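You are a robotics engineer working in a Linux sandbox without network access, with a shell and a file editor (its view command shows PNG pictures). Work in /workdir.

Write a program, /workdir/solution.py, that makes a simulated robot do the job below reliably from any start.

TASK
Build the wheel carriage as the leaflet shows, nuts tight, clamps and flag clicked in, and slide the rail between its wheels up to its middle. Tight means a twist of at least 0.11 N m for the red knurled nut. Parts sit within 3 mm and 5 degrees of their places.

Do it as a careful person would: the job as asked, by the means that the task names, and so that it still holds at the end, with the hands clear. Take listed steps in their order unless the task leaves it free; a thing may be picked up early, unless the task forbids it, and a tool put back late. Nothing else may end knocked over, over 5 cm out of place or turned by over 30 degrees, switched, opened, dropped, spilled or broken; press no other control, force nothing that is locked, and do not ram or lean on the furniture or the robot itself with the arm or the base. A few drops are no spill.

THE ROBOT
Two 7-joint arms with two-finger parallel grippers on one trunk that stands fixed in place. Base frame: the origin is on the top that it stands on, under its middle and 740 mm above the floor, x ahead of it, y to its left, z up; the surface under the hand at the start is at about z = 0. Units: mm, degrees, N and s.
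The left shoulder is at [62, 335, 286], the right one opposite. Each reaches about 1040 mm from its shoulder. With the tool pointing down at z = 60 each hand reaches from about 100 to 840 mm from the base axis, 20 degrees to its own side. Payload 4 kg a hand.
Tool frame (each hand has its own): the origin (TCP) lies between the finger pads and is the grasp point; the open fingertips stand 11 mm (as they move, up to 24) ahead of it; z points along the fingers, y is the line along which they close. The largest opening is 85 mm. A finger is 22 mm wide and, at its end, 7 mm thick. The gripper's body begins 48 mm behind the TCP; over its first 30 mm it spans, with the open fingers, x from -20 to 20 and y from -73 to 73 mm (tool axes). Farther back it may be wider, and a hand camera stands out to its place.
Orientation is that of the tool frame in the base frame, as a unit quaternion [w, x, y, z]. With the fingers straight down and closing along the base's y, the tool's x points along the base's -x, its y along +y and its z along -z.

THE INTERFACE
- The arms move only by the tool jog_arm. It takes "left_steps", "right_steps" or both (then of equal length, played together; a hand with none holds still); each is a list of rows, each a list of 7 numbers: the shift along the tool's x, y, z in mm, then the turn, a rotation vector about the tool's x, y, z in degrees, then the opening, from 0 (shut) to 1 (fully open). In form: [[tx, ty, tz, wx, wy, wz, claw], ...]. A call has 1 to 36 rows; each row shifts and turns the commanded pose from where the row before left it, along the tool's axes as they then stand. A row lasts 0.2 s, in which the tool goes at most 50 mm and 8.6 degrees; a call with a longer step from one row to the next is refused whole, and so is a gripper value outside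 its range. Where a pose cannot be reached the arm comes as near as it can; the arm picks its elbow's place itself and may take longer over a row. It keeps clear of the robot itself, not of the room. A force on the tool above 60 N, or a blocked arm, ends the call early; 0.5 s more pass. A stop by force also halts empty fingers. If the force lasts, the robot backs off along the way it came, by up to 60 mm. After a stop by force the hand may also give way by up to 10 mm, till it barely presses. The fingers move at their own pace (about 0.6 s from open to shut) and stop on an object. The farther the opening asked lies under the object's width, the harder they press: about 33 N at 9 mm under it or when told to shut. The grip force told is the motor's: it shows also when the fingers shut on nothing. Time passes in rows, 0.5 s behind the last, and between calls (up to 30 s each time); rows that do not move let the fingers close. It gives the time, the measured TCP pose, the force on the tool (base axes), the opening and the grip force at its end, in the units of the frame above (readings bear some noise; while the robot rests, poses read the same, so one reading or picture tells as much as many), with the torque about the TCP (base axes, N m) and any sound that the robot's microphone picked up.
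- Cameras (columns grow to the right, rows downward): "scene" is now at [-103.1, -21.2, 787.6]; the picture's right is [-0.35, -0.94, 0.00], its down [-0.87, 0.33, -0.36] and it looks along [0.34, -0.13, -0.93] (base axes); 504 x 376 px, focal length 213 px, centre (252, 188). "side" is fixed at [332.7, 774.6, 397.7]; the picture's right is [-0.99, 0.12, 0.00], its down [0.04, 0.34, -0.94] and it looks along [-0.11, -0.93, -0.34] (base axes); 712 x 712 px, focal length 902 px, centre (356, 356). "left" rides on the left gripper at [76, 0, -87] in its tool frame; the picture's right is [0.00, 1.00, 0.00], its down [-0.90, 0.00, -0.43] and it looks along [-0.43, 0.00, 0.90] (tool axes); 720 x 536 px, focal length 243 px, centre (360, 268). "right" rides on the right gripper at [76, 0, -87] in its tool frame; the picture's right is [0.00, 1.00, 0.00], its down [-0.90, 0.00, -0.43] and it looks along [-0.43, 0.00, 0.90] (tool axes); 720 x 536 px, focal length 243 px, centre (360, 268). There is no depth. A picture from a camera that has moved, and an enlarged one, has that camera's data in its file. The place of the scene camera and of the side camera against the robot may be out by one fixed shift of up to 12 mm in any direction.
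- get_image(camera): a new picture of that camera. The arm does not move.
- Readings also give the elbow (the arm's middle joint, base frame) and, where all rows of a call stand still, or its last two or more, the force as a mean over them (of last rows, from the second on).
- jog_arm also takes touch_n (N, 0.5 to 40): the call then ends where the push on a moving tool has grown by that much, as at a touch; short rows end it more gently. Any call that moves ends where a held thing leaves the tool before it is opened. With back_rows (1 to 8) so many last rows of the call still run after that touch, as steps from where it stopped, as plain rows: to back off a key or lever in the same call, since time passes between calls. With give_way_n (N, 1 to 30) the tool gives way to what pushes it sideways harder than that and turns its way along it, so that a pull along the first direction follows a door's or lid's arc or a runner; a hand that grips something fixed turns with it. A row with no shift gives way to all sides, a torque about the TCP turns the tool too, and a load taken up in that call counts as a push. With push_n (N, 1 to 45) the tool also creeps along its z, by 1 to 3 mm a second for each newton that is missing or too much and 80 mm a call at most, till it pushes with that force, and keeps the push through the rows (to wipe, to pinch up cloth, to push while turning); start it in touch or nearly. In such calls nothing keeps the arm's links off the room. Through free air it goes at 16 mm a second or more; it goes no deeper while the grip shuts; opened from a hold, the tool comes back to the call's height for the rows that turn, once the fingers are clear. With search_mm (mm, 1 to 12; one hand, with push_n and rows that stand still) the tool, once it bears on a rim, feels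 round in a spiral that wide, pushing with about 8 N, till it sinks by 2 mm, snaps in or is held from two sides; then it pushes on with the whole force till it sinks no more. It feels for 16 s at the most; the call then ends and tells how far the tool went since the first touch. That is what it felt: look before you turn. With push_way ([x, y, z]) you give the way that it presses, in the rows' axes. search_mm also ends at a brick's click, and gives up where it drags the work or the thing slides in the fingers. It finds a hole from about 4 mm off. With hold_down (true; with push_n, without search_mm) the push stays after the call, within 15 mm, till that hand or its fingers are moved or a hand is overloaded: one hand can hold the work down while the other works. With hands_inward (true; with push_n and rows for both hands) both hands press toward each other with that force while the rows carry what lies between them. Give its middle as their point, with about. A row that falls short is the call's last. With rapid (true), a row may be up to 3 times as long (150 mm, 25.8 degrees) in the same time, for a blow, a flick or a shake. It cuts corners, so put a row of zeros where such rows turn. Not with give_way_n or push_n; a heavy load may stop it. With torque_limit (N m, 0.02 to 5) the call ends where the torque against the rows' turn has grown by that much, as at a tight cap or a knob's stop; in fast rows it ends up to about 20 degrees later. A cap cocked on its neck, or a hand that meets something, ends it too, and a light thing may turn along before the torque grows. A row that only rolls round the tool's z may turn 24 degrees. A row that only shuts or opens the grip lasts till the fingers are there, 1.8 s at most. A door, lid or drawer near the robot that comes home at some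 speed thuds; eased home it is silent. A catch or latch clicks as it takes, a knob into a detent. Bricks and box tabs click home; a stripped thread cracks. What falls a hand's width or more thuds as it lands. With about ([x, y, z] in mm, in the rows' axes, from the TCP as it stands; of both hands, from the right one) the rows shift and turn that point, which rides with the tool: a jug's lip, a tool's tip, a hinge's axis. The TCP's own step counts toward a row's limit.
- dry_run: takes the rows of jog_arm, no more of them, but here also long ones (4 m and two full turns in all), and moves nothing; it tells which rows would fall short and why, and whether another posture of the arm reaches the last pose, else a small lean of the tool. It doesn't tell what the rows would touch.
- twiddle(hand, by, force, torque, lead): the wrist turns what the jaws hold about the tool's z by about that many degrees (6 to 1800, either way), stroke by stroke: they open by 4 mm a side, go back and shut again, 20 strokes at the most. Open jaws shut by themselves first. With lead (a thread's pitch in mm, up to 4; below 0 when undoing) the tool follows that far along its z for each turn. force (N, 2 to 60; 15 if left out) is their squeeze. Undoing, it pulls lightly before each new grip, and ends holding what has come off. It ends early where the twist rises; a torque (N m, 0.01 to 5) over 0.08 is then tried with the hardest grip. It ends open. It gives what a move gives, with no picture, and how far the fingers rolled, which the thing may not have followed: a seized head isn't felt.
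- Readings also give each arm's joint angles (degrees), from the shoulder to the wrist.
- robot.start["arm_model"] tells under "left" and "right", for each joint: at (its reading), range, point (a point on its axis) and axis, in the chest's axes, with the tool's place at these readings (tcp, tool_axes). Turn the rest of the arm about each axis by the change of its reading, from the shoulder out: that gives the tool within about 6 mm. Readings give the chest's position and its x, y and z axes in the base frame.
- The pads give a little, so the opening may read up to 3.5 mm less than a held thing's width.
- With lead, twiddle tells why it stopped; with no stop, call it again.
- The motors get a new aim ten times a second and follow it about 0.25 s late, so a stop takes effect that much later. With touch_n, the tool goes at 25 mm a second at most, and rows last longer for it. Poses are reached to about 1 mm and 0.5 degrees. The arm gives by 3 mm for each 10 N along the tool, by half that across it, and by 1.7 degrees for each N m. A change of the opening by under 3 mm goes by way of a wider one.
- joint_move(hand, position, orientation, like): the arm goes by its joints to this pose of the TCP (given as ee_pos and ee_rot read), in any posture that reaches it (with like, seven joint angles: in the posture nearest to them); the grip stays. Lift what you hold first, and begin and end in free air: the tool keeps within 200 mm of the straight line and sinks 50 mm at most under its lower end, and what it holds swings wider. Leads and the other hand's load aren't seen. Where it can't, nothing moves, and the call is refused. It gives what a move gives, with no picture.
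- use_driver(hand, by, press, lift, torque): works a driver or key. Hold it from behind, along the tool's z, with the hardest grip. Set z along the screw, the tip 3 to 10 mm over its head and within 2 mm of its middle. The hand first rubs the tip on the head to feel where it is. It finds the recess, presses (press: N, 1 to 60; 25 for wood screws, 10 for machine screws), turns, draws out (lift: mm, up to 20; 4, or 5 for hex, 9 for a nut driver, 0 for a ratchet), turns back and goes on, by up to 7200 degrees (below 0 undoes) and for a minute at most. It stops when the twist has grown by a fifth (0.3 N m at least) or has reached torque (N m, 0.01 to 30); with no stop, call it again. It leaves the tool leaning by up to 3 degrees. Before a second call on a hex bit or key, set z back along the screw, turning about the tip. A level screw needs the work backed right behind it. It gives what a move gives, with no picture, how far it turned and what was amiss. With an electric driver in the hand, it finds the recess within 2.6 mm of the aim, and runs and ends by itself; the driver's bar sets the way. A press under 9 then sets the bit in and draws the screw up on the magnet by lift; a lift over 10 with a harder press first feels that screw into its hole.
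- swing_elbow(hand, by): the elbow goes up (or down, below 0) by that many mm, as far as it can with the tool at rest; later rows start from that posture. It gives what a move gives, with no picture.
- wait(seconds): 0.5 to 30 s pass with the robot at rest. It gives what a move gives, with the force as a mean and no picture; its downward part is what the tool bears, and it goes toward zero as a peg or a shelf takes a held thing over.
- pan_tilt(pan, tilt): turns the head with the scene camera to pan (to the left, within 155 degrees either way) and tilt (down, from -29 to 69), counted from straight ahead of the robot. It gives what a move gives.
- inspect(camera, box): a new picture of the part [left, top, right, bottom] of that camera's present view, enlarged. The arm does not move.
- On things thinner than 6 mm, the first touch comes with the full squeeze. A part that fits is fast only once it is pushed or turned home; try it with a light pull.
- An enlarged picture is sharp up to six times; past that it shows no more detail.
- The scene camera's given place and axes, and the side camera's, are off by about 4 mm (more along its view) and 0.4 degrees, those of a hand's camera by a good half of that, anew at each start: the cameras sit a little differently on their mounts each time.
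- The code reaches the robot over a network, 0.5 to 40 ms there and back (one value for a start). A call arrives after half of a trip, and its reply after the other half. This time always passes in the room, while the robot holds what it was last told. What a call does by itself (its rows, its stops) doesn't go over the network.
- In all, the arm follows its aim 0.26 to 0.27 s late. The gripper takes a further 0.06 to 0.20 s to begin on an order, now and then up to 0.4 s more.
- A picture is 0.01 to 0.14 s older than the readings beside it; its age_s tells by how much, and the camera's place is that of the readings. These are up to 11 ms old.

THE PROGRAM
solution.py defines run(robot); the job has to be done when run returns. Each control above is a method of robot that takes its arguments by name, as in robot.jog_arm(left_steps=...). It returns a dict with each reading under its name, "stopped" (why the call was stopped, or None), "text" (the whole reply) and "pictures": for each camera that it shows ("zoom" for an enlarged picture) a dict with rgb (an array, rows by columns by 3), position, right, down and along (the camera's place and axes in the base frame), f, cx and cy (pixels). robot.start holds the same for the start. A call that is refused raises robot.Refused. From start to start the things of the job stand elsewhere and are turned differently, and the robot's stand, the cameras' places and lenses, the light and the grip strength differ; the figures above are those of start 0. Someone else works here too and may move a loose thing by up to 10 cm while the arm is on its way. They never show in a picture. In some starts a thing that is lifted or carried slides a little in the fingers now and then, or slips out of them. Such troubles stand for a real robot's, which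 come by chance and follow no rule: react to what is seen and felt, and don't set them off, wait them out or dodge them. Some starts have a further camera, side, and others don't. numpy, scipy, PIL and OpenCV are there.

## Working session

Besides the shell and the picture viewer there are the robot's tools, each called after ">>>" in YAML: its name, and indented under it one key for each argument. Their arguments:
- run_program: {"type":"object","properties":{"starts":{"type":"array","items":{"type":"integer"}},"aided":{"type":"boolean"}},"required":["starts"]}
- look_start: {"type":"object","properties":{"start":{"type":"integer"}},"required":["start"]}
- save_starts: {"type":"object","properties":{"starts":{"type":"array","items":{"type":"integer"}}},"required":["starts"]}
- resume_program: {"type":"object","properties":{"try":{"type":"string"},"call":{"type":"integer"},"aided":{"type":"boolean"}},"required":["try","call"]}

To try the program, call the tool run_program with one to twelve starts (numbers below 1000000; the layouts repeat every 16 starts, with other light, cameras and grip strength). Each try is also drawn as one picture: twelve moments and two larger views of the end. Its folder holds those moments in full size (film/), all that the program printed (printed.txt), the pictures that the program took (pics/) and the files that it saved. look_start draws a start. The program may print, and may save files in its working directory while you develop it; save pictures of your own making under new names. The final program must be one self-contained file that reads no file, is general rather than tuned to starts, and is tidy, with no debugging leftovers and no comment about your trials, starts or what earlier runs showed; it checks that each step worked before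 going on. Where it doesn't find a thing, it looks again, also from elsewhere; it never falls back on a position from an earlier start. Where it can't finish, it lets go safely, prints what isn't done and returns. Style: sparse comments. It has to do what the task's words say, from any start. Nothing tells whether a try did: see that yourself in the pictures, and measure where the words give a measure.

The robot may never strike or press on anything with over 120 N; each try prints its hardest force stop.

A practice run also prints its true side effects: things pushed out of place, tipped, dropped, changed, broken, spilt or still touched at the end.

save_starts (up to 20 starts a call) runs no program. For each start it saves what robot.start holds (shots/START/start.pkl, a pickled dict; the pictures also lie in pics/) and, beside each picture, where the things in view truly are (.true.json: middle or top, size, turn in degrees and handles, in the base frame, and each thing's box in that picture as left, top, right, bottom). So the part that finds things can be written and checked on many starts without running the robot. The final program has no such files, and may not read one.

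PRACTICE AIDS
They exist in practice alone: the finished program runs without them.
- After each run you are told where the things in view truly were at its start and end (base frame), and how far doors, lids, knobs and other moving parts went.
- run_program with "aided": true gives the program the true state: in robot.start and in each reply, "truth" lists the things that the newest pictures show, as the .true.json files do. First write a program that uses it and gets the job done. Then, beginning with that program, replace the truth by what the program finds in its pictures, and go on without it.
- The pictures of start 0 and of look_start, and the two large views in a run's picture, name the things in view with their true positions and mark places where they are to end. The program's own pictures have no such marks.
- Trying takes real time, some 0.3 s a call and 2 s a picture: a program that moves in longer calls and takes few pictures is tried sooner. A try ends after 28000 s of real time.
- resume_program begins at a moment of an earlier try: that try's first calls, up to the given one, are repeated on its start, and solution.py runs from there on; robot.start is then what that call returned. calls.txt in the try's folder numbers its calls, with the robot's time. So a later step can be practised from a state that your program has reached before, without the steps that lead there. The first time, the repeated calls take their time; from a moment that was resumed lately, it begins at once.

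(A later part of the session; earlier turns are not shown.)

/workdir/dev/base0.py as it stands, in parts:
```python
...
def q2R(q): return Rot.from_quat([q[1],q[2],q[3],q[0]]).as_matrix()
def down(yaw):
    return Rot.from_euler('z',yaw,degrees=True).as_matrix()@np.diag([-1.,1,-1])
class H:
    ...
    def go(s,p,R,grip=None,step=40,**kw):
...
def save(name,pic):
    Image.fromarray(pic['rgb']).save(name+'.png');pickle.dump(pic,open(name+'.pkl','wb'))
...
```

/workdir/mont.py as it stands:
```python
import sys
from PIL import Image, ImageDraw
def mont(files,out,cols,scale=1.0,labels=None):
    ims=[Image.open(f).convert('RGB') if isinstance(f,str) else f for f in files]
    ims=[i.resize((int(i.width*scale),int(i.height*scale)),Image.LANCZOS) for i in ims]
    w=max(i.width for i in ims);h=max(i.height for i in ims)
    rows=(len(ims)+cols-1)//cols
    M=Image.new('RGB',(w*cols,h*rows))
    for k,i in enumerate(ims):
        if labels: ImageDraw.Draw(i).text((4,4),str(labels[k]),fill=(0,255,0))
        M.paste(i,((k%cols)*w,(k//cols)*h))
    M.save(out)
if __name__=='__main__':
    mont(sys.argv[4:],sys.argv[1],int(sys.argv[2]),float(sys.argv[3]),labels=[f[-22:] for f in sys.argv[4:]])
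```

>>> run_program:
  starts: [0]
  aided: true

```text
start 0: the program ran to its end; ended at 40 s after 48 calls; force stops 0; side effects: none; picture: runs/004_start0/film.png
truly, at the start (base frame, mm): round spacer middle [105.0, -145.0, 5.0], turned -13.0 degrees; guide wheel middle [204.0, 130.0, 5.0], turned 12.0 degrees; round spacer middle [368.0, -171.0, 5.0], turned -142.0 degrees; round spacer middle [150.0, 101.0, 5.0], turned -128.0 degrees; guide wheel middle [302.0, 150.0, 5.0], turned -77.0 degrees; round spacer middle [221.0, -101.0, 5.0], turned 37.0 degrees; guide wheel middle [197.0, 193.0, 5.0], turned -104.0 degrees; round spacer middle [298.0, 272.0, 5.0], turned -90.0 degrees; hex spacer middle [136.0, 154.0, 5.0], turned -16.0 degrees; top plate middle [267.0, -190.0, 18.0], turned -87.0 degrees; slotted rail middle [391.0, 28.0, 10.0], turned -95.0 degrees; red knurled nut middle [153.0, -44.0, 6.0], turned -106.0 degrees; red knurled nut middle [133.0, -90.0, 6.0], turned 38.0 degrees; red knurled nut middle [160.0, -203.0, 6.0], turned -102.0 degrees; belt clamp middle [254.0, -256.0, 16.0], turned -87.0 degrees; belt clamp middle [256.0, -291.0, 16.0], turned -87.0 degrees
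truly, at the end (base frame, mm): round spacer middle [105.0, -145.0, 5.0], turned -13.0 degrees; guide wheel middle [204.0, 130.0, 5.0], turned 12.0 degrees; round spacer middle [368.0, -171.0, 5.0], turned -142.0 degrees; round spacer middle [150.0, 101.0, 5.0], turned -128.0 degrees; guide wheel middle [302.0, 150.0, 5.0], turned -77.0 degrees; round spacer middle [221.0, -101.0, 5.0], turned 37.0 degrees; guide wheel middle [197.0, 193.0, 5.0], turned -104.0 degrees; round spacer middle [298.0, 272.0, 5.0], turned -90.0 degrees; hex spacer middle [136.0, 154.0, 5.0], turned -16.0 degrees; top plate middle [267.0, -190.0, 18.0], turned -87.0 degrees; slotted rail middle [391.0, 28.0, 10.0], turned -95.0 degrees; red knurled nut middle [153.0, -44.0, 6.0], turned -106.0 degrees; red knurled nut middle [133.0, -90.0, 6.0], turned 38.0 degrees; red knurled nut middle [160.0, -203.0, 6.0], turned -102.0 degrees; belt clamp middle [254.0, -256.0, 16.0], turned -87.0 degrees; belt clamp middle [256.0, -291.0, 16.0], turned -87.0 degrees
 ] [323.9 -57.  110.3] [0.0, 0.001, 1.0, 0.006] [-0.4, 0.3, 0.9]
[0.3, 0, 0] [-3.4 -1.4 -1.2] [320.5 -58.4 109.1] [0.001, 0.001, 1.0, 0.006] [0.7, 0.5, -0.5]
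[0.3, 0, 0] [2.8 0.4 1.3] [323.3 -58.  110.4] [0.0, 0.001, 1.0, 0.006] [0.3, -1.0, 0.2]
[0, 0.3, 0] [-1.   0.3 -0.2] [322.3 -57.7 110.2] [0.0, 0.001, 1.0, 0.006] [0.3, -0.2, -0.5]
[0, 0.3, 0] [0.2 0.  0.1] [322.5 -57.7 110.3] [0.001, 0.001, 1.0, 0.006] [-0.2, -0.8, 0.3]
[0, 0.3, 0] [ 0.1  0.5 -0.2] [322.6 -57.2 110.1] [0.0, 0.001, 1.0, 0.006] [0.2, 0.6, -0.6]
[0, 0.3, 0] [-0.1  0.  -0.1] [322.5 -57.2 110. ] [0.001, 0.0, 1.0, 0.006] [-0.5, 0.0, -0.2]
[0, 0.3, 0] [0. 0. 0.] [322.5 -57.2 110. ] [0.001, 0.001, 1.0, 0.006] [-0.1, -0.6, -1.4]
[0, 0, 1] [0. 0. 0.] [322.5 -57.2 110. ] [0.001, 0.001, 1.0, 0.006] [-0.5, 0.0, 1.4]
[0, 0, 1] [ 1.  -0.1 -0.9] [323.5 -57.3 109.1] [0.0, 0.001, 1.0, 0.006] [0.5, -0.7, -0.1]
[0, 0, 1] [ 0.4  1.2 -1.2] [323.9 -56.1 107.9] [0.0, 0.0, 1.0, 0.006] [0.4, -0.2, 1.1]
[0, 0, 1] [ 0.4  0.  -0.2] [324.3 -56.1 107.7] [0.001, 0.005, 1.0, 0.006] [-0.1, -0.9, 0.4]
[0, 0, 1] [-0.1 -0.1 -1.1] [324.2 -56.2 106.6] [0.0, 0.004, 1.0, 0.007] [-0.8, 1.2, -0.3]
[0, 0, 10] [-1.3 -2.1 -9.8] [322.9 -58.3  96.8] [-0.003, 0.001, 1.0, 0.008] [0.5, 0.0, 0.1]
[0, 0, -10] [1.5 1.9 9.5] [324.4 -56.4 106.3] [0.001, 0.005, 1.0, 0.007] [-0.2, -0.4, 0.2]
[0, 0, 10] [-1.6 -0.7 -2.1] [322.8 -57.1 104.2] [0.001, 0.001, 1.0, 0.007] [-0.6, 0.8, 0.1]
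[0, 0, -10] [ 0.5 -0.2 10.2] [323.3 -57.3 114.4] [0.002, 0.001, 1.0, 0.007] [-0.9, -0.5, 0.1]
[0, 0, 10] [ 0.4  0.3 -9.9] [323.7 -57.  104.5] [0.001, 0.001, 1.0, 0.006] [-0.3, -0.5, -0.6]
[0, 0, -10] [ 0.2 -0.1 10.3] [323.9 -57.1 114.8] [0.002, 0.001, 1.0, 0.007] [0.6, 0.9, -0.3]
[10, 0, 0] [-9.2  0.4 -0.2] [314.7 -56.7 114.6] [0.002, 0.001, 1.0, 0.007] [0.6, 0.3, -0.5]
[-10, 0, 0] [ 9.5 -0.7  0.3] [324.2 -57.4 114.9] [0.001, 0.001, 1.0, 0.007] [-0.4, -0.1, 0.9]
[10, 0, 0] [-10.6  -0.7   0.4] [313.6 -58.1 115.3] [0.002, 0.001, 1.0, 0.007] [-0.5, 0.3, -0.9]
[-10, 0, 0] [10.   0.2 -0.9] [323.6 -57.9 114.4] [0.001, 0.001, 1.0, 0.007] [0.7, 0.7, -0.6]
[10, 0, 0] [-9.6  0.3  0.8] [314.  -57.6 115.2] [0.002, 0.001, 1.0, 0.006] [-0.3, -0.5, -0.2]
[-10, 0, 0] [ 9.1 -0.1 -1.1] [323.1 -57.7 114.1] [0.0, 0.001, 1.0, 0.007] [-0.3, -0.7, -0.3]
[323.1, -57.8, 114.3] [0.5, -0.4, -0.8] [0.0, -0.03, 0.02]
[323.1, -57.8, 114.3] [-0.3, 0.1, 0.1] [-0.01, -0.01, 0.02]
[323.1, -57.8, 114.3] [0.0, -0.8, 0.1] [-0.01, 0.02, 0.0]
[323.1, -57.8, 114.3] [0.0, 0.0, -0.7] [-0.01, 0.03, -0.01]
```

```bash
cd /workdir; cut -c1-200 runs/004_start0/printed.txt | head -18;  python3 mont.py v/a.png 2 1 runs/004_start0/leaf{0,1,2,3}.png; python3 -c "
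from PIL import Image
Image.open('v/a.png').rotate(180).save('v/a.png')"; python3 mont.py v/b.png 2 1 runs/004_start0/{tray,plate,clamps,jigz}.png
```

```text
go 7 err [-0.7 -0.3 -0.9] [-0.05 -0.13  0.1 ] None t 2.4 pics [] 1.18
go 7 err [0.7 0.8 2.5] [-0.34 -0.23 -0.34] None t 5.9 pics [] 1.38
go 7 err [-1.8  1.4  1.2] [-0.23  0.   -0.11] None t 7.8 pics [] 1.45
go 5 err [  3.2 -58.4   0.2] [ 0.23  0.23 -0.11] None t 10.3 pics [] 1.13
[{'name': 'round spacer', 'centre': [105.0, -145.0, 5.0], 'size': [12.0, 12.0, 10.0], 'yaw': -13.0, 'tilt': 0, 'foot_top_z': [0.0, 10.0]}, {'name': 'guide wheel', 'centre': [204.0, 130.0, 5.0], 'size'
[0, 0, 0] [ 0.2 -0.4  0.2] [323.4 -58.8 110.4] [-0.001, 0.001, 1.0, 0.002] [0.4, -0.1, 0.0]
[0, 0, 0] [0. 0. 0.] [323.4 -58.8 110.4] [-0.001, 0.001, 1.0, 0.002] [0.8, -0.3, 0.2]
[0, 0, 0] [ 0.   0.  -0.1] [323.4 -58.8 110.3] [-0.001, 0.001, 1.0, 0.002] [0.6, 0.4, 0.3]
[0.3, 0, 0] [ 0.4  1.1 -0.2] [323.8 -57.7 110.1] [-0.001, 0.001, 1.0, 0.002] [-0.3, 0.0, -0.9]
[0.3, 0, 0] [ 0.  -0.1  0.2] [323.8 -57.8 110.3] [-0.001, 0.001, 1.0, 0.002] [-0.9, 0.6, 0.5]
[0.3, 0, 0] [0.1 0.8 0. ] [323.9 -57.  110.3] [0.0, 0.001, 1.0, 0.006] [-0.4, 0.3, 0.9]
[0.3, 0, 0] [-3.4 -1.4 -1.2] [320.5 -58.4 109.1] [0.001, 0.001, 1.0, 0.006] [0.7, 0.5, -0.5]
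[0.3, 0, 0] [2.8 0.4 1.3] [323.3 -58.  110.4] [0.0, 0.001, 1.0, 0.006] [0.3, -1.0, 0.2]
[0, 0.3, 0] [-1.   0.3 -0.2] [322.3 -57.7 110.2] [0.0, 0.001, 1.0, 0.006] [0.3, -0.2, -0.5]
[0, 0.3, 0] [0.2 0.  0.1] [322.5 -57.7 110.3] [0.001, 0.001, 1.0, 0.006] [-0.2, -0.8, 0.3]
[0, 0.3, 0] [ 0.1  0.5 -0.2] [322.6 -57.2 110.1] [0.0, 0.001, 1.0, 0.006] [0.2, 0.6, -0.6]
[0, 0.3, 0] [-0.1  0.  -0.1] [322.5 -57.2 110. ] [0.001, 0.0, 1.0, 0.006] [-0.5, 0.0, -0.2]
[0, 0.3, 0] [0. 0. 0.] [322.5 -57.2 110. ] [0.001, 0.001, 1.0, 0.006] [-0.1, -0.6, -1.4]
```

View /workdir/v/a.png

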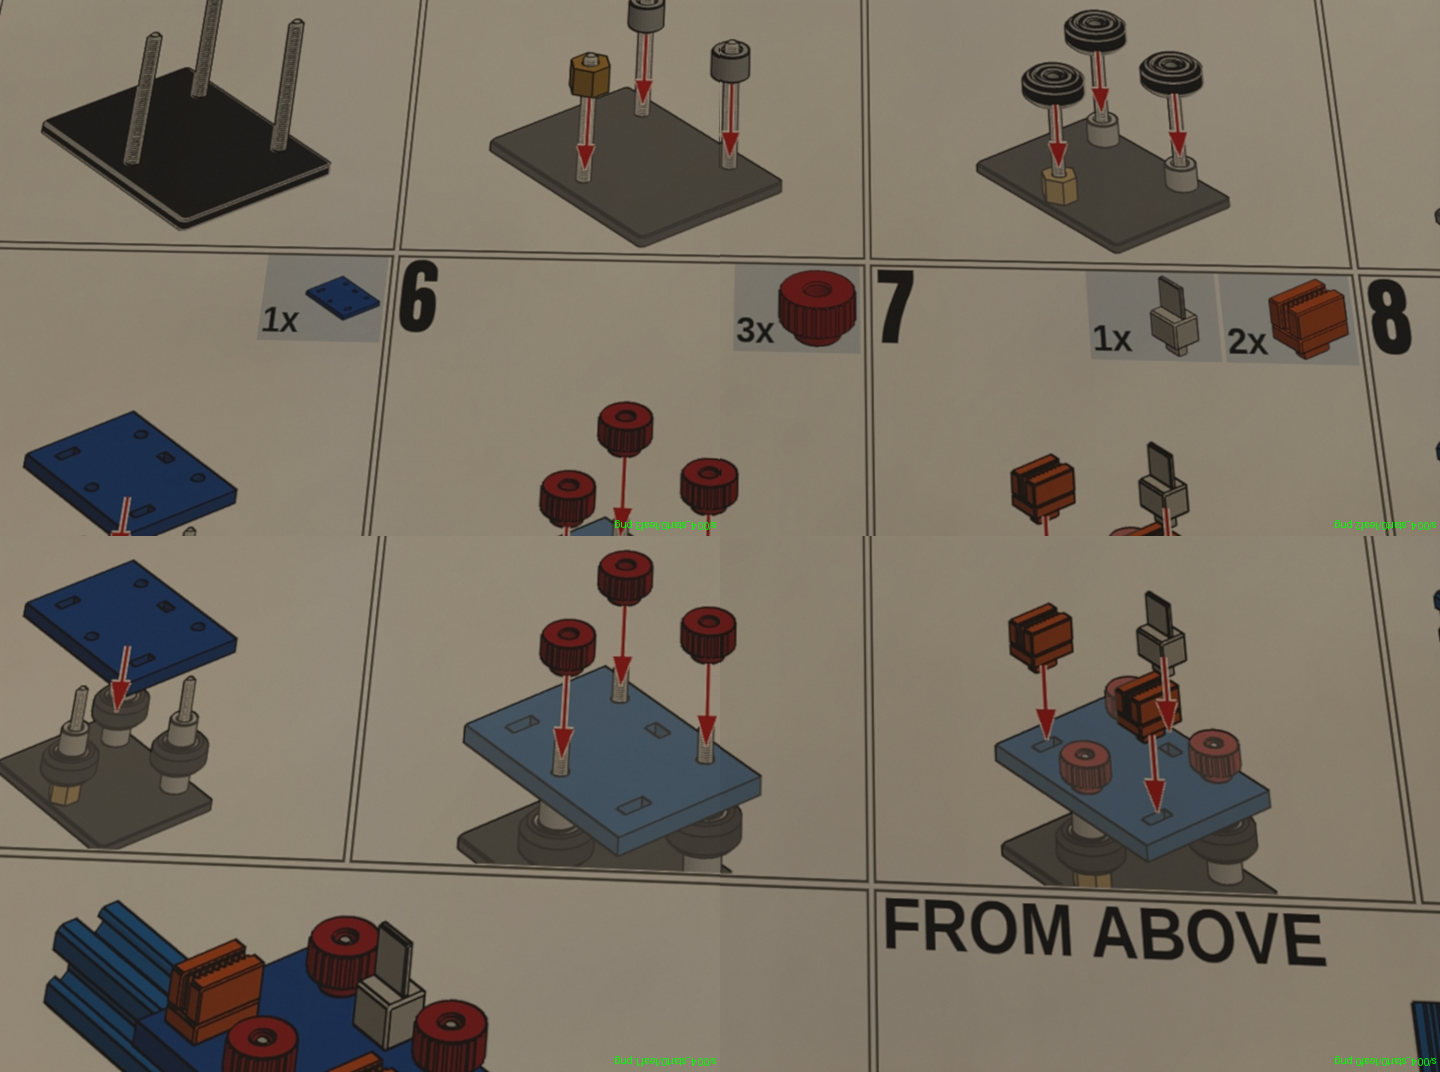

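View /workdir/v/b.png

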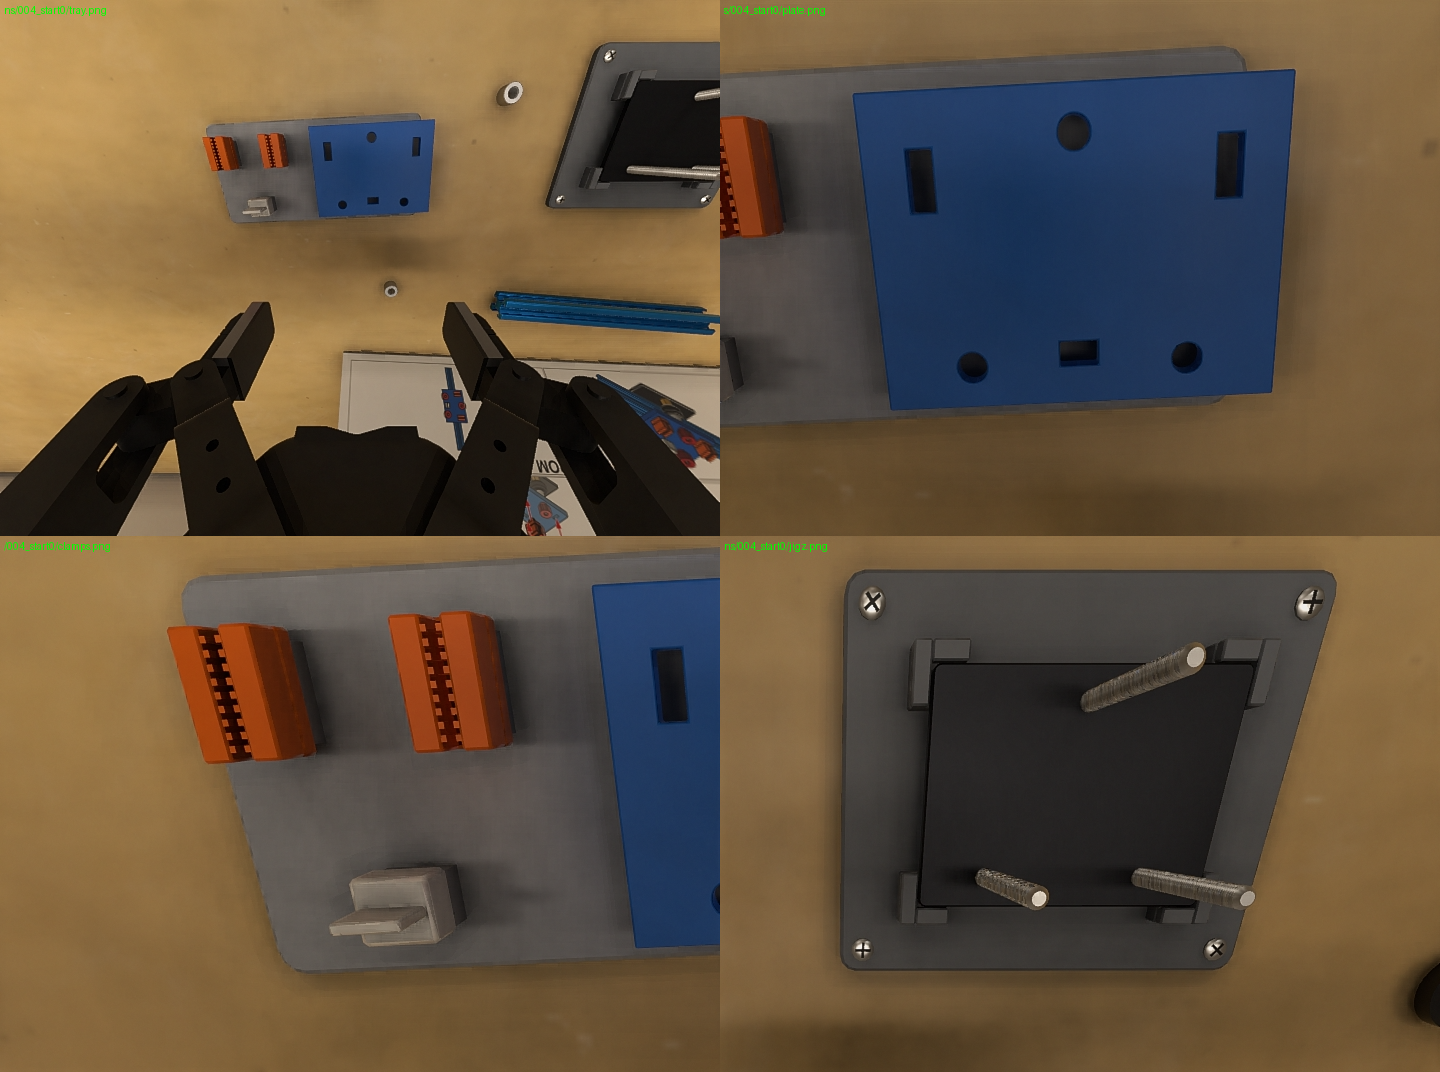

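```bash
cd /workdir; cat dev/base0.py - > solution.py <<'E'
def run(robot):
    L=H(robot,'left')
    L.go([350,450,350],down(0))
    Rr=H(robot,'right')
    Rr.go([320,-20,120],down(0))
    def rv(r): return np.degrees(Rot.from_matrix(q2R(r['right_ee_rot'])@down(0).T).as_rotvec()).round(2)
    c=np.array([320.,-20,120])
    seq=[[0,0,0]]*2+[[0.3,0,0]]*6+[[0,0.3,0]]*6+[[0,0,1]]*6+[[0,0,10],[0,0,-10]]*3+[[10,0,0],[-10,0,0]]*3
    for row in seq:
        r=robot.jog_arm(right_steps=[row+[0,0,0,1]])
        c=c+down(0)@row
        q=np.array(r['right_ee_pos']);print(row,(q-c).round(2),rv(r),r['right_joint angles'],r['time_s'])
    print('with still rows')
    for row in [[0,0,10],[0,0,-10]]*3+[[10,0,0],[-10,0,0]]*3:
        r=robot.jog_arm(right_steps=[row+[0,0,0,1]]+[[0,0,0,0,0,0,1]]*4)
        c=c+down(0)@row
        q=np.array(r['right_ee_pos']);print(row,(q-c).round(2),rv(r),r['right_joint angles'],r['time_s'])
    print('slow rows')
    for row in [[0,0,1],[0,0,-1]]*3+[[1,0,0],[-1,0,0]]*3:
        r=robot.jog_arm(right_steps=[row+[0,0,0,1]]*10)
        c=c+down(0)@row*10
        q=np.array(r['right_ee_pos']);print(row,(q-c).round(2),rv(r),r['right_joint angles'],r['time_s'])
    print(robot.dry_run(right_steps=[[260,0,0,0,0,0,1],[0,0,100,0,0,0,1]]))
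    open('o.txt','w')
E
```

```text
(no output)
```

>>> run_program:
  starts: [0]

```text
start 0: the program ran to its end; ended at 83 s after 59 calls; force stops 0; side effects: none; picture: runs/005_start0/film.png
truly, at the start (base frame, mm): round spacer middle [105.0, -145.0, 5.0], turned -13.0 degrees; guide wheel middle [204.0, 130.0, 5.0], turned 12.0 degrees; round spacer middle [368.0, -171.0, 5.0], turned -142.0 degrees; round spacer middle [150.0, 101.0, 5.0], turned -128.0 degrees; guide wheel middle [302.0, 150.0, 5.0], turned -77.0 degrees; round spacer middle [221.0, -101.0, 5.0], turned 37.0 degrees; guide wheel middle [197.0, 193.0, 5.0], turned -104.0 degrees; round spacer middle [298.0, 272.0, 5.0], turned -90.0 degrees; hex spacer middle [136.0, 154.0, 5.0], turned -16.0 degrees; top plate middle [267.0, -190.0, 18.0], turned -87.0 degrees; slotted rail middle [391.0, 28.0, 10.0], turned -95.0 degrees; red knurled nut middle [153.0, -44.0, 6.0], turned -106.0 degrees; red knurled nut middle [133.0, -90.0, 6.0], turned 38.0 degrees; red knurled nut middle [160.0, -203.0, 6.0], turned -102.0 degrees; belt clamp middle [254.0, -256.0, 16.0], turned -87.0 degrees; belt clamp middle [256.0, -291.0, 16.0], turned -87.0 degrees
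truly, at the end (base frame, mm): round spacer middle [105.0, -145.0, 5.0], turned -13.0 degrees; guide wheel middle [204.0, 130.0, 5.0], turned 12.0 degrees; round spacer middle [368.0, -171.0, 5.0], turned -142.0 degrees; round spacer middle [150.0, 101.0, 5.0], turned -128.0 degrees; guide wheel middle [302.0, 150.0, 5.0], turned -77.0 degrees; round spacer middle [221.0, -101.0, 5.0], turned 37.0 degrees; guide wheel middle [197.0, 193.0, 5.0], turned -104.0 degrees; round spacer middle [298.0, 272.0, 5.0], turned -90.0 degrees; hex spacer middle [136.0, 154.0, 5.0], turned -16.0 degrees; top plate middle [267.0, -190.0, 18.0], turned -87.0 degrees; slotted rail middle [391.0, 28.0, 10.0], turned -95.0 degrees; red knurled nut middle [153.0, -44.0, 6.0], turned -106.0 degrees; red knurled nut middle [133.0, -90.0, 6.0], turned 38.0 degrees; red knurled nut middle [160.0, -203.0, 6.0], turned -102.0 degrees; belt clamp middle [254.0, -256.0, 16.0], turned -87.0 degrees; belt clamp middle [256.0, -291.0, 16.0], turned -87.0 degrees
6] [174.7, -56.8, 91.6, 114.2, 60.1, 75.0, 74.8] 39.6
[0, 0, 10] [ 11.1 -31.9  26.7] [ 0.92 -0.23 -0.46] [175.1, -57.6, 92.6, 114.8, 61.3, 74.1, 74.2] 41.2
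[0, 0, -10] [ 11.4 -31.8  26.2] [ 0.92 -0.23 -0.46] [174.7, -56.8, 91.6, 114.1, 60.1, 75.0, 74.9] 42.8
[10, 0, 0] [ 11.9 -31.6  25.8] [ 0.92 -0.23 -0.46] [175.2, -56.3, 91.4, 115.3, 59.9, 74.5, 73.4] 44.3
[-10, 0, 0] [ 11.3 -31.5  26.1] [ 0.92 -0.23 -0.46] [174.8, -56.8, 91.6, 114.1, 60.1, 75.0, 74.9] 45.8
[10, 0, 0] [ 11.5 -31.4  26. ] [ 0.92 -0.23 -0.46] [175.2, -55.5, 92.3, 115.3, 59.3, 73.5, 74.0] 47.4
[-10, 0, 0] [ 11.6 -31.9  26.9] [ 0.92 -0.23 -0.46] [174.7, -55.9, 92.4, 114.1, 59.5, 74.2, 75.6] 48.9
[10, 0, 0] [ 10.6 -32.5  26.3] [ 0.92 -0.23 -0.46] [175.1, -55.4, 92.1, 115.5, 59.2, 73.4, 73.8] 50.5
[-10, 0, 0] [ 10.8 -31.8  26.4] [ 0.92 -0.23 -0.46] [174.7, -56.0, 92.4, 114.2, 59.5, 74.1, 75.4] 52.0
slow rows
[0, 0, 1] [ 11.1 -31.7  26.5] [ 0.92 -0.23 -0.46] [175.2, -56.8, 93.5, 114.8, 60.8, 73.2, 74.7] 54.6
[0, 0, -1] [ 11.4 -31.9  26.2] [ 0.92 -0.23 -0.46] [174.7, -56.0, 92.4, 114.1, 59.6, 74.1, 75.5] 57.1
[0, 0, 1] [ 10.8 -31.7  26.2] [ 0.92 -0.23 -0.46] [175.2, -56.8, 93.5, 114.9, 60.8, 73.1, 74.7] 59.7
[0, 0, -1] [ 11.  -31.6  27. ] [ 0.92 -0.23 -0.46] [174.7, -55.9, 92.3, 114.1, 59.5, 74.2, 75.5] 62.2
[0, 0, 1] [ 11.2 -31.7  26.1] [ 0.92 -0.23 -0.46] [175.2, -56.8, 93.5, 114.8, 60.8, 73.2, 74.7] 64.8
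[0, 0, -1] [ 10.8 -31.6  25.9] [ 0.92 -0.23 -0.46] [174.8, -56.0, 92.5, 114.2, 59.6, 74.1, 75.4] 67.3
[1, 0, 0] [ 11.6 -31.1  26. ] [ 0.92 -0.23 -0.46] [175.3, -55.5, 92.2, 115.3, 59.3, 73.5, 73.9] 69.9
[-1, 0, 0] [ 11.  -30.8  25.7] [ 0.92 -0.23 -0.46] [174.9, -56.1, 92.5, 114.1, 59.6, 74.1, 75.4] 72.4
[1, 0, 0] [ 11.2 -32.   25.8] [ 0.92 -0.23 -0.46] [175.2, -55.5, 92.2, 115.4, 59.3, 73.5, 73.9] 75.0
[-1, 0, 0] [ 10.9 -31.1  26.2] [ 0.92 -0.23 -0.46] [174.9, -56.1, 92.5, 114.1, 59.6, 74.2, 75.4] 77.5
[1, 0, 0] [ 11.5 -31.8  25.8] [ 0.92 -0.23 -0.46] [175.2, -55.5, 92.2, 115.3, 59.4, 73.5, 73.9] 80.1
[-1, 0, 0] [ 10.8 -31.7  25.7] [ 0.92 -0.23 -0.46] [174.8, -56.1, 92.4, 114.2, 59.6, 74.1, 75.3] 82.6
{'stopped': None, 'text': 'right hand would fall short: row 1, 2 (row 1: joint 1 at its end (1 is at the shoulder); short by 248.0 mm and 0.0 degrees; another posture of the arm reaches the last pose)', 'right hand would fall short': 'row 1, 2 (row 1: joint 1 at its end (1 is at the shoulder); short by 248.0 mm and 0.0 degrees; another posture of the arm reaches the last pose)', 'pictures': {}}
```

```bash
cd /workdir; head -24 runs/005_start0/printed.txt | cut -c1-170; cat > dev/armz.py <<'E'
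import pickle,numpy as np
from scipy.spatial.transform import Rotation as Rot
np.set_printoptions(precision=3,suppress=True,linewidth=200)
for s in [0,1,2,3,9,15]:
    d=pickle.load(open(f'shots/{s}/start.pkl','rb'))
    for side in ['left','right']:
        m=d['arm_model'][side]
        P=np.array(m['point']);A=np.array(m['axis']);q=np.radians(m['at']);tcp=np.array(m['tcp']);T=np.array(m['tool_axes']).T
        for j in range(7):
            R=Rot.from_rotvec(-q[j]*A[j]/np.linalg.norm(A[j])).as_matrix()
            P[j+1:]=(P[j+1:]-P[j])@R.T+P[j];A[j+1:]=A[j+1:]@R.T;tcp=R@(tcp-P[j])+P[j];T=R@T
        print(s,side,m['at'])
        if s<2: print(np.hstack([P,A]),tcp,T.ravel())
        else: print('   ',A.round(1).ravel(),T.round(1).ravel())
E
python3 dev/armz.py
```

```text
go 10 err [-1.6  0.3 -1.8] [-0.11 -0.11  0.  ] None t 4.1 pics [] 1.92
go 10 err [  6.6 -31.5  17.7] [ 0.   -0.11 -0.11] None t 7.3 pics [] 1.52
[0, 0, 0] [  6.7 -31.7  17.8] [ 0.   -0.11 -0.11] [175.4, -54.5, 94.5, 114.2, 58.3, 72.8, 76.7] 8.0
[0, 0, 0] [  6.7 -31.7  17.8] [ 0.   -0.11 -0.11] [175.4, -54.6, 94.5, 114.2, 58.3, 72.8, 76.7] 8.8
[0.3, 0, 0] [  7.8 -31.9  17.1] [ 0.    0.   -0.11] [175.4, -55.7, 93.5, 114.1, 59.2, 74.0, 75.9] 9.5
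[0.3, 0, 0] [  8.3 -30.8  18.2] [ 0.11 -0.11 -0.11] [175.4, -57.6, 91.5, 113.9, 60.4, 76.2, 74.7] 10.4
[0.3, 0, 0] [  8.4 -30.8  18.2] [ 0.11 -0.11 -0.11] [175.4, -57.5, 91.5, 113.9, 60.4, 76.2, 74.7] 11.3
[0.3, 0, 0] [  9.2 -30.   18.1] [ 0.46 -0.23 -0.11] [175.2, -57.5, 91.4, 114.2, 60.7, 75.7, 74.5] 12.2
[0.3, 0, 0] [  9.6 -30.   18.1] [ 0.46 -0.23 -0.11] [175.2, -57.5, 91.4, 114.2, 60.7, 75.8, 74.5] 13.1
[0.3, 0, 0] [  9.9 -30.   18.1] [ 0.46 -0.23 -0.11] [175.2, -57.5, 91.4, 114.2, 60.7, 75.8, 74.5] 13.9
[0, 0.3, 0] [  9.9 -30.3  18.1] [ 0.46 -0.23 -0.11] [175.2, -57.5, 91.4, 114.2, 60.7, 75.8, 74.5] 14.6
[0, 0.3, 0] [ 10.2 -29.6  18.3] [ 0.46 -0.34 -0.11] [175.3, -56.2, 92.7, 114.0, 59.8, 74.3, 75.4] 15.5
[0, 0.3, 0] [ 11.2 -30.1  18.3] [ 0.46 -0.34 -0.57] [175.3, -54.4, 94.7, 114.0, 58.5, 72.3, 76.5] 16.4
[0, 0.3, 0] [ 11.6 -29.4  18.1] [ 0.46 -0.23 -0.57] [175.4, -54.5, 94.7, 113.8, 58.5, 72.4, 76.5] 17.3
[0, 0.3, 0] [ 11.6 -29.7  18.1] [ 0.46 -0.23 -0.57] [175.4, -54.5, 94.7, 113.8, 58.5, 72.4, 76.5] 18.2
[0, 0.3, 0] [ 12.1 -29.2  18.2] [ 0.57 -0.23 -0.57] [175.5, -55.5, 93.8, 113.6, 59.2, 73.4, 75.9] 19.1
[0, 0, 1] [ 11.6 -30.4  19.2] [ 0.46 -0.23 -0.57] [175.4, -55.4, 93.8, 113.8, 59.2, 73.4, 75.8] 20.0
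[0, 0, 1] [ 12.2 -29.3  19. ] [ 0.57 -0.23 -0.57] [175.5, -55.8, 93.6, 113.7, 59.5, 73.6, 75.6] 20.9
[0, 0, 1] [ 11.  -30.7  18.8] [ 0.46 -0.34 -0.57] [175.5, -55.0, 94.5, 114.1, 59.1, 72.5, 76.0] 21.8
[0, 0, 1] [ 10.3 -30.4  19.2] [ 0.46 -0.23 -0.57] [175.5, -57.1, 92.5, 114.2, 60.6, 74.8, 74.3] 22.7
[0, 0, 1] [ 10.3 -30.4  20.3] [ 0.46 -0.23 -0.57] [175.5, -57.1, 92.5, 114.2, 60.6, 74.7, 74.3] 23.4
[0, 0, 1] [  9.9 -31.4  20. ] [ 0.46 -0.23 -0.57] [175.4, -57.1, 92.5, 114.5, 60.7, 74.6, 74.2] 24.2
[0, 0, 10] [ 11.  -32.1  21.1] [ 1.03 -0.34 -0.57] [175.5, -54.5, 96.8, 115.4, 59.8, 69.5, 75.9] 25.1
[0, 0, -10] [ 10.5 -31.4  20.2] [ 0.46 -0.11 -0.57] [175.4, -54.8, 94.9, 114.3, 59.0, 72.0, 76.1] 25.8
0 left [18.1, 23.42, -21.85, 77.96, 8.63, 80.25, 140.24]
[[  60.     330.    -128.3      0.       0.      -1.   ]
 [  60.031  335.376    0.       0.       1.       0.   ]
 [  59.951  341.752  210.402    0.      -0.       1.   ]
 [  59.949  335.413  420.797    0.       1.       0.   ]
 [  59.977  329.036  629.276    0.      -0.       1.   ]
 [  60.029  328.788  735.243    0.       1.       0.   ]
 [  60.037  328.638  902.643   -0.      -0.       1.   ]] [  60.033  328.63  1044.743] [-1. -0. -0.  0. -1. -0. -0. -0.  1.]
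0 right [113.77, -40.21, 76.29, 101.32, 38.88, 89.95, 138.46]
[[  60.    -330.    -128.3      0.       0.       1.   ]
 [  60.038 -335.371    0.       0.       1.       0.   ]
 [  60.005 -341.747  210.455   -0.       0.      -1.   ]
 [  60.016 -335.29   420.804    0.       1.       0.   ]
 [  59.992 -328.968  629.211    0.       0.      -1.   ]
 [  59.996 -328.81   735.185    0.       1.       0.   ]
 [  59.94  -328.617  902.585    0.      -0.      -1.   ]] [  59.851 -328.588 1044.685] [-1. -0. -0.  0. -1.  0. -0.  0.  1.]
1 left [34.42, 24.9, 68.4, 85.7, -23.15, 85.0, -145.87]
[[  60.     330.    -128.3      0.       0.      -1.   ]
 [  59.988  335.325    0.       0.       1.       0.   ]
 [  59.971  341.728  210.456    0.       0.       1.   ]
 [  60.022  335.391  420.809   -0.       1.      -0.   ]
 [  60.093  329.014  629.233    0.       0.       1.   ]
 [  60.027  328.784  735.158   -0.       1.      -0.   ]
 [  60.023  328.609  902.658    0.       0.       1.   ]] [  59.966  328.638 1044.658] [-1.  0.  0. -0. -1.  0.  0.  0.  1.]
1 right [6.14, 24.19, -33.4, 89.87, 13.93, 70.05, 137.97]
[[  60.    -330.    -128.3      0.       0.       1.   ]
 [  60.03  -335.334   -0.      -0.       1.       0.   ]
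 [  60.03  -341.794  210.373   -0.      -0.      -1.   ]
 [  60.054 -335.399  420.821    0.       1.       0.   ]
 [  60.148 -328.999  629.197   -0.      -0.      -1.   ]
 [  60.105 -328.814  735.189    0.       1.      -0.   ]
 [  60.171 -328.647  902.589   -0.      -0.      -1.   ]] [  60.166 -328.629 1044.689] [-1. -0.  0.  0. -1.  0.  0.  0.  1.]
2 left [11.16, 35.67, -28.93, 69.9, 16.73, 78.46, 141.23]
    [ 0.  0. -1.  0.  1.  0. -0. -0.  1.  0.  1.  0.  0.  0.  1.  0.  1.  0. -0. -0.  1.] [-1. -0. -0.  0. -1. -0. -0. -0.  1.]
2 right [-51.24, 43.9, -92.86, 100.57, 44.12, 84.33, 131.79]
    [ 0.  0.  1.  0.  1.  0.  0. -0. -1.  0.  1. -0.  0. -0. -1.  0.  1. -0.  0. -0. -1.] [-1. -0. -0.  0. -1.  0. -0.  0.  1.]
3 left [40.93, 25.07, -11.78, 80.4, 5.13, 75.06, 127.04]
    [ 0.  0. -1. -0.  1.  0. -0. -0.  1. -0.  1. -0. -0.  0.  1. -0.  1. -0. -0. -0.  1.] [-1.  0. -0. -0. -1. -0. -0. -0.  1.]
3 right [22.91, 13.36, 55.11, 101.37, -11.55, 71.24, -144.77]
    [ 0.  0.  1. -0.  1.  0. -0. -0. -1.  0.  1. -0. -0. -0. -1. -0.  1. -0. -0. -0. -1.] [-1.  0.  0. -0. -1.  0.  0.  0.  1.]
9 left [42.3, 45.86, 11.53, 39.6, -8.28, 95.06, 145.04]
    [ 0.  0. -1. -0.  1.  0. -0.  0.  1. -0.  1. -0. -0.  0.  1.  0.  1. -0. -0.  0.  1.] [-1.  0. -0. -0. -1.  0. -0.  0.  1.]
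9 right [-33.53, 21.52, 10.52, 80.85, -3.93, 77.98, -135.85]
    [ 0.  0.  1. -0.  1.  0.  0. -0. -1. -0.  1. -0.  0. -0. -1. -0.  1. -0.  0. -0. -1.] [-1.  0. -0. -0. -1.  0. -0.  0.  1.]
15 left [113.65, -39.28, 75.05, 98.38, 37.81, 92.74, 139.42]
    [ 0.  0. -1.  0.  1.  0. -0.  0.  1.  0.  1. -0.  0.  0.  1.  0.  1.  0.  0. -0.  1.] [-1. -0.  0.  0. -1. -0.  0. -0.  1.]
15 right [44.87, 21.46, -0.62, 87.71, 0.22, 70.81, 134.48]
    [ 0.  0.  1.  0.  1.  0.  0. -0. -1.  0.  1. -0. -0. -0. -1.  0.  1. -0. -0. -0. -1.] [-1. -0.  0.  0. -1.  0.  0.  0.  1.]
```

```bash
cd /workdir; cat dev/base0.py - > solution.py <<'E'
def run(robot):
    L=H(robot,'left')
    L.go([350,450,350],down(0))
    Rr=H(robot,'right')
    r=robot.joint_move(hand='right',position=[320,-20,150],orientation=[0,0,1,0],like=[50,10,0,120,0,50,130]);print(r['text'])
    def rv(r): return np.degrees(Rot.from_matrix(q2R(r['right_ee_rot'])@down(0).T).as_rotvec()).round(2)
    c=np.array([320.,-20,150])
    seq=[[0,0,0]]*2+[[0.3,0,0]]*5+[[0,0.3,0]]*5+[[0,0,1]]*5+[[0,0,10],[0,0,-10]]*3+[[10,0,0],[-10,0,0]]*2
    for row in seq:
        r=robot.jog_arm(right_steps=[row+[0,0,0,1]])
        c=c+down(0)@row
        q=np.array(r['right_ee_pos']);print(row,(q-c).round(2),rv(r),r['right_joint angles'],r['time_s'])
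    print('with still rows')
    for row in [[0,0,10],[0,0,-10]]*2+[[10,0,0],[-10,0,0]]*2:
        r=robot.jog_arm(right_steps=[row+[0,0,0,1]]+[[0,0,0,0,0,0,1]]*4)
        c=c+down(0)@row
        q=np.array(r['right_ee_pos']);print(row,(q-c).round(2),rv(r),r['right_joint angles'],r['time_s'])
    print('slow rows')
    for row in [[0,0,1],[0,0,-1]]*2+[[1,0,0],[-1,0,0]]*2:
        r=robot.jog_arm(right_steps=[row+[0,0,0,1]]*10)
        c=c+down(0)@row*10
        q=np.array(r['right_ee_pos']);print(row,(q-c).round(2),rv(r),r['right_joint angles'],r['time_s'])
    print(robot.dry_run(right_steps=[[260,0,0,0,0,0,1],[0,0,100,0,0,0,1]])['text'])
E
```

```text
(no output)
```

>>> run_program:
  starts: [0]

```text
start 0: the program ran to its end; ended at 61 s after 46 calls; force stops 0; side effects: none; picture: runs/006_start0/film.png
truly, at the start (base frame, mm): round spacer middle [105.0, -145.0, 5.0], turned -13.0 degrees; guide wheel middle [204.0, 130.0, 5.0], turned 12.0 degrees; round spacer middle [368.0, -171.0, 5.0], turned -142.0 degrees; round spacer middle [150.0, 101.0, 5.0], turned -128.0 degrees; guide wheel middle [302.0, 150.0, 5.0], turned -77.0 degrees; round spacer middle [221.0, -101.0, 5.0], turned 37.0 degrees; guide wheel middle [197.0, 193.0, 5.0], turned -104.0 degrees; round spacer middle [298.0, 272.0, 5.0], turned -90.0 degrees; hex spacer middle [136.0, 154.0, 5.0], turned -16.0 degrees; top plate middle [267.0, -190.0, 18.0], turned -87.0 degrees; slotted rail middle [391.0, 28.0, 10.0], turned -95.0 degrees; red knurled nut middle [153.0, -44.0, 6.0], turned -106.0 degrees; red knurled nut middle [133.0, -90.0, 6.0], turned 38.0 degrees; red knurled nut middle [160.0, -203.0, 6.0], turned -102.0 degrees; belt clamp middle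 [254.0, -256.0, 16.0], turned -87.0 degrees; belt clamp middle [256.0, -291.0, 16.0], turned -87.0 degrees
truly, at the end (base frame, mm): round spacer middle [105.0, -145.0, 5.0], turned -13.0 degrees; guide wheel middle [204.0, 130.0, 5.0], turned 12.0 degrees; round spacer middle [368.0, -171.0, 5.0], turned -142.0 degrees; round spacer middle [150.0, 101.0, 5.0], turned -128.0 degrees; guide wheel middle [302.0, 150.0, 5.0], turned -77.0 degrees; round spacer middle [221.0, -101.0, 5.0], turned 37.0 degrees; guide wheel middle [197.0, 193.0, 5.0], turned -104.0 degrees; round spacer middle [298.0, 272.0, 5.0], turned -90.0 degrees; hex spacer middle [136.0, 154.0, 5.0], turned -16.0 degrees; top plate middle [267.0, -190.0, 18.0], turned -87.0 degrees; slotted rail middle [391.0, 28.0, 10.0], turned -95.0 degrees; red knurled nut middle [153.0, -44.0, 6.0], turned -106.0 degrees; red knurled nut middle [133.0, -90.0, 6.0], turned 38.0 degrees; red knurled nut middle [160.0, -203.0, 6.0], turned -102.0 degrees; belt clamp middle [254.0, -256.0, 16.0], turned -87.0 degrees; belt clamp middle [256.0, -291.0, 16.0], turned -87.0 degrees
131.5] 23.0
[0, 0, -10] [-1.1 -0.   0.6] [0.   0.   0.11] [52.4, 24.4, 2.8, 108.6, -1.5, 47.1, 131.4] 23.8
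[0, 0, 10] [-2.  -0.1  1.3] [-0.11  0.    0.11] [52.3, 25.3, 2.6, 109.3, -1.5, 45.6, 131.2] 24.5
[0, 0, -10] [-0.2  0.2  1. ] [0.   0.   0.11] [52.1, 24.4, 2.5, 108.4, -1.3, 47.3, 131.2] 25.3
[10, 0, 0] [-0.7 -0.2  0.3] [-0.11  0.    0.11] [53.0, 23.7, 2.3, 109.7, -1.1, 46.6, 129.9] 26.0
[-10, 0, 0] [ 0.2 -0.1 -0.6] [-0.11  0.    0.11] [51.7, 24.6, 2.2, 108.4, -1.2, 47.1, 131.2] 26.8
[10, 0, 0] [ 0.5  0.4 -0.2] [-0.11  0.    0.11] [52.7, 23.9, 2.0, 109.5, -1.0, 46.7, 129.9] 27.5
[-10, 0, 0] [0.6 0.7 0.5] [-0.11  0.    0.11] [51.5, 24.6, 1.9, 108.2, -1.0, 47.3, 131.0] 28.3
with still rows
[0, 0, 10] [ 0.8 -0.1 -0.3] [-0.11  0.    0.11] [51.4, 25.6, 1.7, 109.1, -1.0, 45.4, 131.0] 29.8
[0, 0, -10] [0.6 0.2 0. ] [-0.11  0.    0.11] [52.6, 24.5, 3.4, 108.3, -1.8, 47.3, 131.8] 31.4
[0, 0, 10] [0.6 0.2 0.3] [-0.11  0.    0.11] [52.4, 25.5, 3.1, 109.1, -1.8, 45.5, 131.8] 32.9
[0, 0, -10] [ 0.5  0.1 -0.1] [-0.11  0.    0.11] [52.4, 24.5, 3.0, 108.4, -1.6, 47.2, 131.6] 34.5
[10, 0, 0] [ 0.4 -0.2 -0.2] [-0.11  0.    0.11] [53.3, 23.9, 2.8, 109.6, -1.5, 46.6, 130.3] 36.0
[-10, 0, 0] [ 0.2 -0.1 -0.3] [-0.11  0.    0.11] [52.1, 24.5, 2.7, 108.4, -1.4, 47.2, 131.4] 37.6
[10, 0, 0] [ 0.2 -0.1 -0.3] [-0.11  0.    0.11] [53.0, 23.9, 2.4, 109.6, -1.3, 46.6, 130.2] 39.1
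[-10, 0, 0] [-0.1  0.5 -0.4] [-0.11  0.    0.11] [52.0, 24.6, 2.4, 108.4, -1.3, 47.2, 131.2] 40.6
slow rows
[0, 0, 1] [-0.7 -0.2 -0.1] [-0.11  0.    0.11] [51.8, 25.5, 2.2, 109.2, -1.2, 45.4, 131.1] 43.2
[0, 0, -1] [-0.1  0.1 -0.5] [-0.11  0.    0.11] [51.7, 24.5, 2.1, 108.5, -1.1, 47.1, 131.0] 45.8
[0, 0, 1] [ 0.   0.1 -0.5] [-0.11  0.    0.11] [51.5, 25.6, 1.9, 109.1, -1.0, 45.4, 131.0] 48.3
[0, 0, -1] [-0.6  0.7  1. ] [-0.11  0.    0.11] [51.5, 24.4, 1.7, 108.3, -0.9, 47.3, 130.7] 50.8
[1, 0, 0] [ 0.2 -0.  -0.6] [-0.11  0.    0.11] [53.5, 23.9, 3.0, 109.7, -1.6, 46.6, 130.5] 53.4
[-1, 0, 0] [-0.6 -0.5 -0.3] [-0.11  0.    0.11] [52.4, 24.5, 3.0, 108.6, -1.6, 47.1, 131.5] 55.9
[1, 0, 0] [0.5 0.5 0.4] [-0.11  0.    0.11] [53.3, 23.8, 2.7, 109.4, -1.4, 46.8, 130.3] 58.5
[-1, 0, 0] [-0.1 -0.3 -0.5] [-0.11  0.    0.11] [52.1, 24.5, 2.6, 108.5, -1.4, 47.1, 131.4] 61.0
right hand would fall short: row 1, 2 (row 1: the arm would meet the robot's body; short by 18.0 mm and 0.0 degrees; no clear posture reaches the last pose from here; it does with the tool turned by [15.0, 0.0, 0.0] degrees about the base axes)
```

```bash
cd /workdir; tail -n +22 runs/006_start0/printed.txt | head -30 | cut -c1-170
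```

```text
[0, 0, 0] [-0.2  0.5 -0.1] [-0.11  0.    0.11] [52.7, 24.0, 3.7, 108.1, -2.0, 48.0, 132.1] 8.8
[0, 0, 0] [-0.2  0.5  0. ] [-0.11  0.    0.11] [52.7, 24.0, 3.7, 108.1, -2.0, 48.0, 132.1] 9.6
[0.3, 0, 0] [ 0.1  0.5 -0.1] [-0.11  0.    0.11] [52.7, 24.0, 3.7, 108.1, -2.0, 48.0, 132.1] 10.3
[0.3, 0, 0] [-0.2 -0.5  0. ] [-0.11  0.    0.11] [52.6, 23.9, 3.7, 108.3, -1.9, 48.0, 132.2] 11.1
[0.3, 0, 0] [ 0.1 -0.4  0.1] [-0.11  0.    0.11] [52.6, 23.9, 3.7, 108.2, -1.9, 48.0, 132.2] 11.8
[0.3, 0, 0] [-0.3 -0.2 -0.1] [-0.11  0.    0.11] [52.7, 23.9, 3.7, 108.3, -1.9, 47.9, 132.0] 12.6
[0.3, 0, 0] [ 0.1 -0.2  0. ] [-0.11  0.    0.11] [52.7, 23.9, 3.7, 108.3, -1.9, 47.9, 132.0] 13.3
[0, 0.3, 0] [ 0.  -0.5  0. ] [-0.11  0.    0.11] [52.7, 23.9, 3.7, 108.3, -1.9, 47.9, 132.0] 14.1
[0, 0.3, 0] [ 0.4  0.4 -0.1] [-0.11  0.    0.11] [52.8, 24.0, 3.7, 108.1, -1.9, 48.0, 132.0] 14.8
[0, 0.3, 0] [ 0.4 -0.  -0.2] [-0.11  0.    0.11] [52.8, 24.0, 3.7, 108.1, -1.9, 48.0, 132.0] 15.6
[0, 0.3, 0] [ 0.4 -0.3 -0.1] [-0.11  0.    0.11] [52.8, 24.0, 3.7, 108.1, -1.9, 48.0, 132.0] 16.3
[0, 0.3, 0] [-0.2  0.6  0. ] [-0.11  0.    0.11] [52.9, 24.0, 3.6, 108.0, -1.9, 48.1, 131.8] 17.1
[0, 0, 1] [ 0.8  0.3 -0.2] [-0.11  0.    0.11] [52.7, 24.2, 3.6, 108.0, -1.9, 47.9, 131.9] 17.8
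[0, 0, 1] [ 0.7  0.3 -0.6] [-0.11  0.    0.11] [52.7, 24.3, 3.6, 108.1, -1.9, 47.7, 131.9] 18.5
[0, 0, 1] [-0.4  0.6 -0.5] [-0.11  0.    0.11] [52.9, 24.4, 3.5, 108.3, -1.9, 47.5, 131.8] 19.3
[0, 0, 1] [ 0.2 -0.8 -0.8] [-0.11  0.    0.11] [52.6, 24.4, 3.5, 108.5, -1.9, 47.2, 131.9] 20.0
[0, 0, 1] [ 0.2 -0.7  0.3] [-0.11  0.    0.11] [52.7, 24.4, 3.5, 108.5, -1.9, 47.2, 131.9] 20.8
[0, 0, 10] [-0.6 -0.2  0.1] [-0.23  0.    0.11] [52.6, 25.5, 3.3, 109.2, -1.9, 45.5, 131.8] 21.5
[0, 0, -10] [-1.  -0.3  0.5] [0.   0.   0.11] [52.5, 24.3, 3.2, 108.6, -1.7, 47.1, 131.6] 22.3
[0, 0, 10] [-0.4  0.2  0.2] [-0.11  0.    0.11] [52.4, 25.5, 2.9, 109.1, -1.7, 45.5, 131.5] 23.0
[0, 0, -10] [-1.1 -0.   0.6] [0.   0.   0.11] [52.4, 24.4, 2.8, 108.6, -1.5, 47.1, 131.4] 23.8
[0, 0, 10] [-2.  -0.1  1.3] [-0.11  0.    0.11] [52.3, 25.3, 2.6, 109.3, -1.5, 45.6, 131.2] 24.5
[0, 0, -10] [-0.2  0.2  1. ] [0.   0.   0.11] [52.1, 24.4, 2.5, 108.4, -1.3, 47.3, 131.2] 25.3
[10, 0, 0] [-0.7 -0.2  0.3] [-0.11  0.    0.11] [53.0, 23.7, 2.3, 109.7, -1.1, 46.6, 129.9] 26.0
[-10, 0, 0] [ 0.2 -0.1 -0.6] [-0.11  0.    0.11] [51.7, 24.6, 2.2, 108.4, -1.2, 47.1, 131.2] 26.8
[10, 0, 0] [ 0.5  0.4 -0.2] [-0.11  0.    0.11] [52.7, 23.9, 2.0, 109.5, -1.0, 46.7, 129.9] 27.5
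[-10, 0, 0] [0.6 0.7 0.5] [-0.11  0.    0.11] [51.5, 24.6, 1.9, 108.2, -1.0, 47.3, 131.0] 28.3
with still rows
[0, 0, 10] [ 0.8 -0.1 -0.3] [-0.11  0.    0.11] [51.4, 25.6, 1.7, 109.1, -1.0, 45.4, 131.0] 29.8
[0, 0, -10] [0.6 0.2 0. ] [-0.11  0.    0.11] [52.6, 24.5, 3.4, 108.3, -1.8, 47.3, 131.8] 31.4
```

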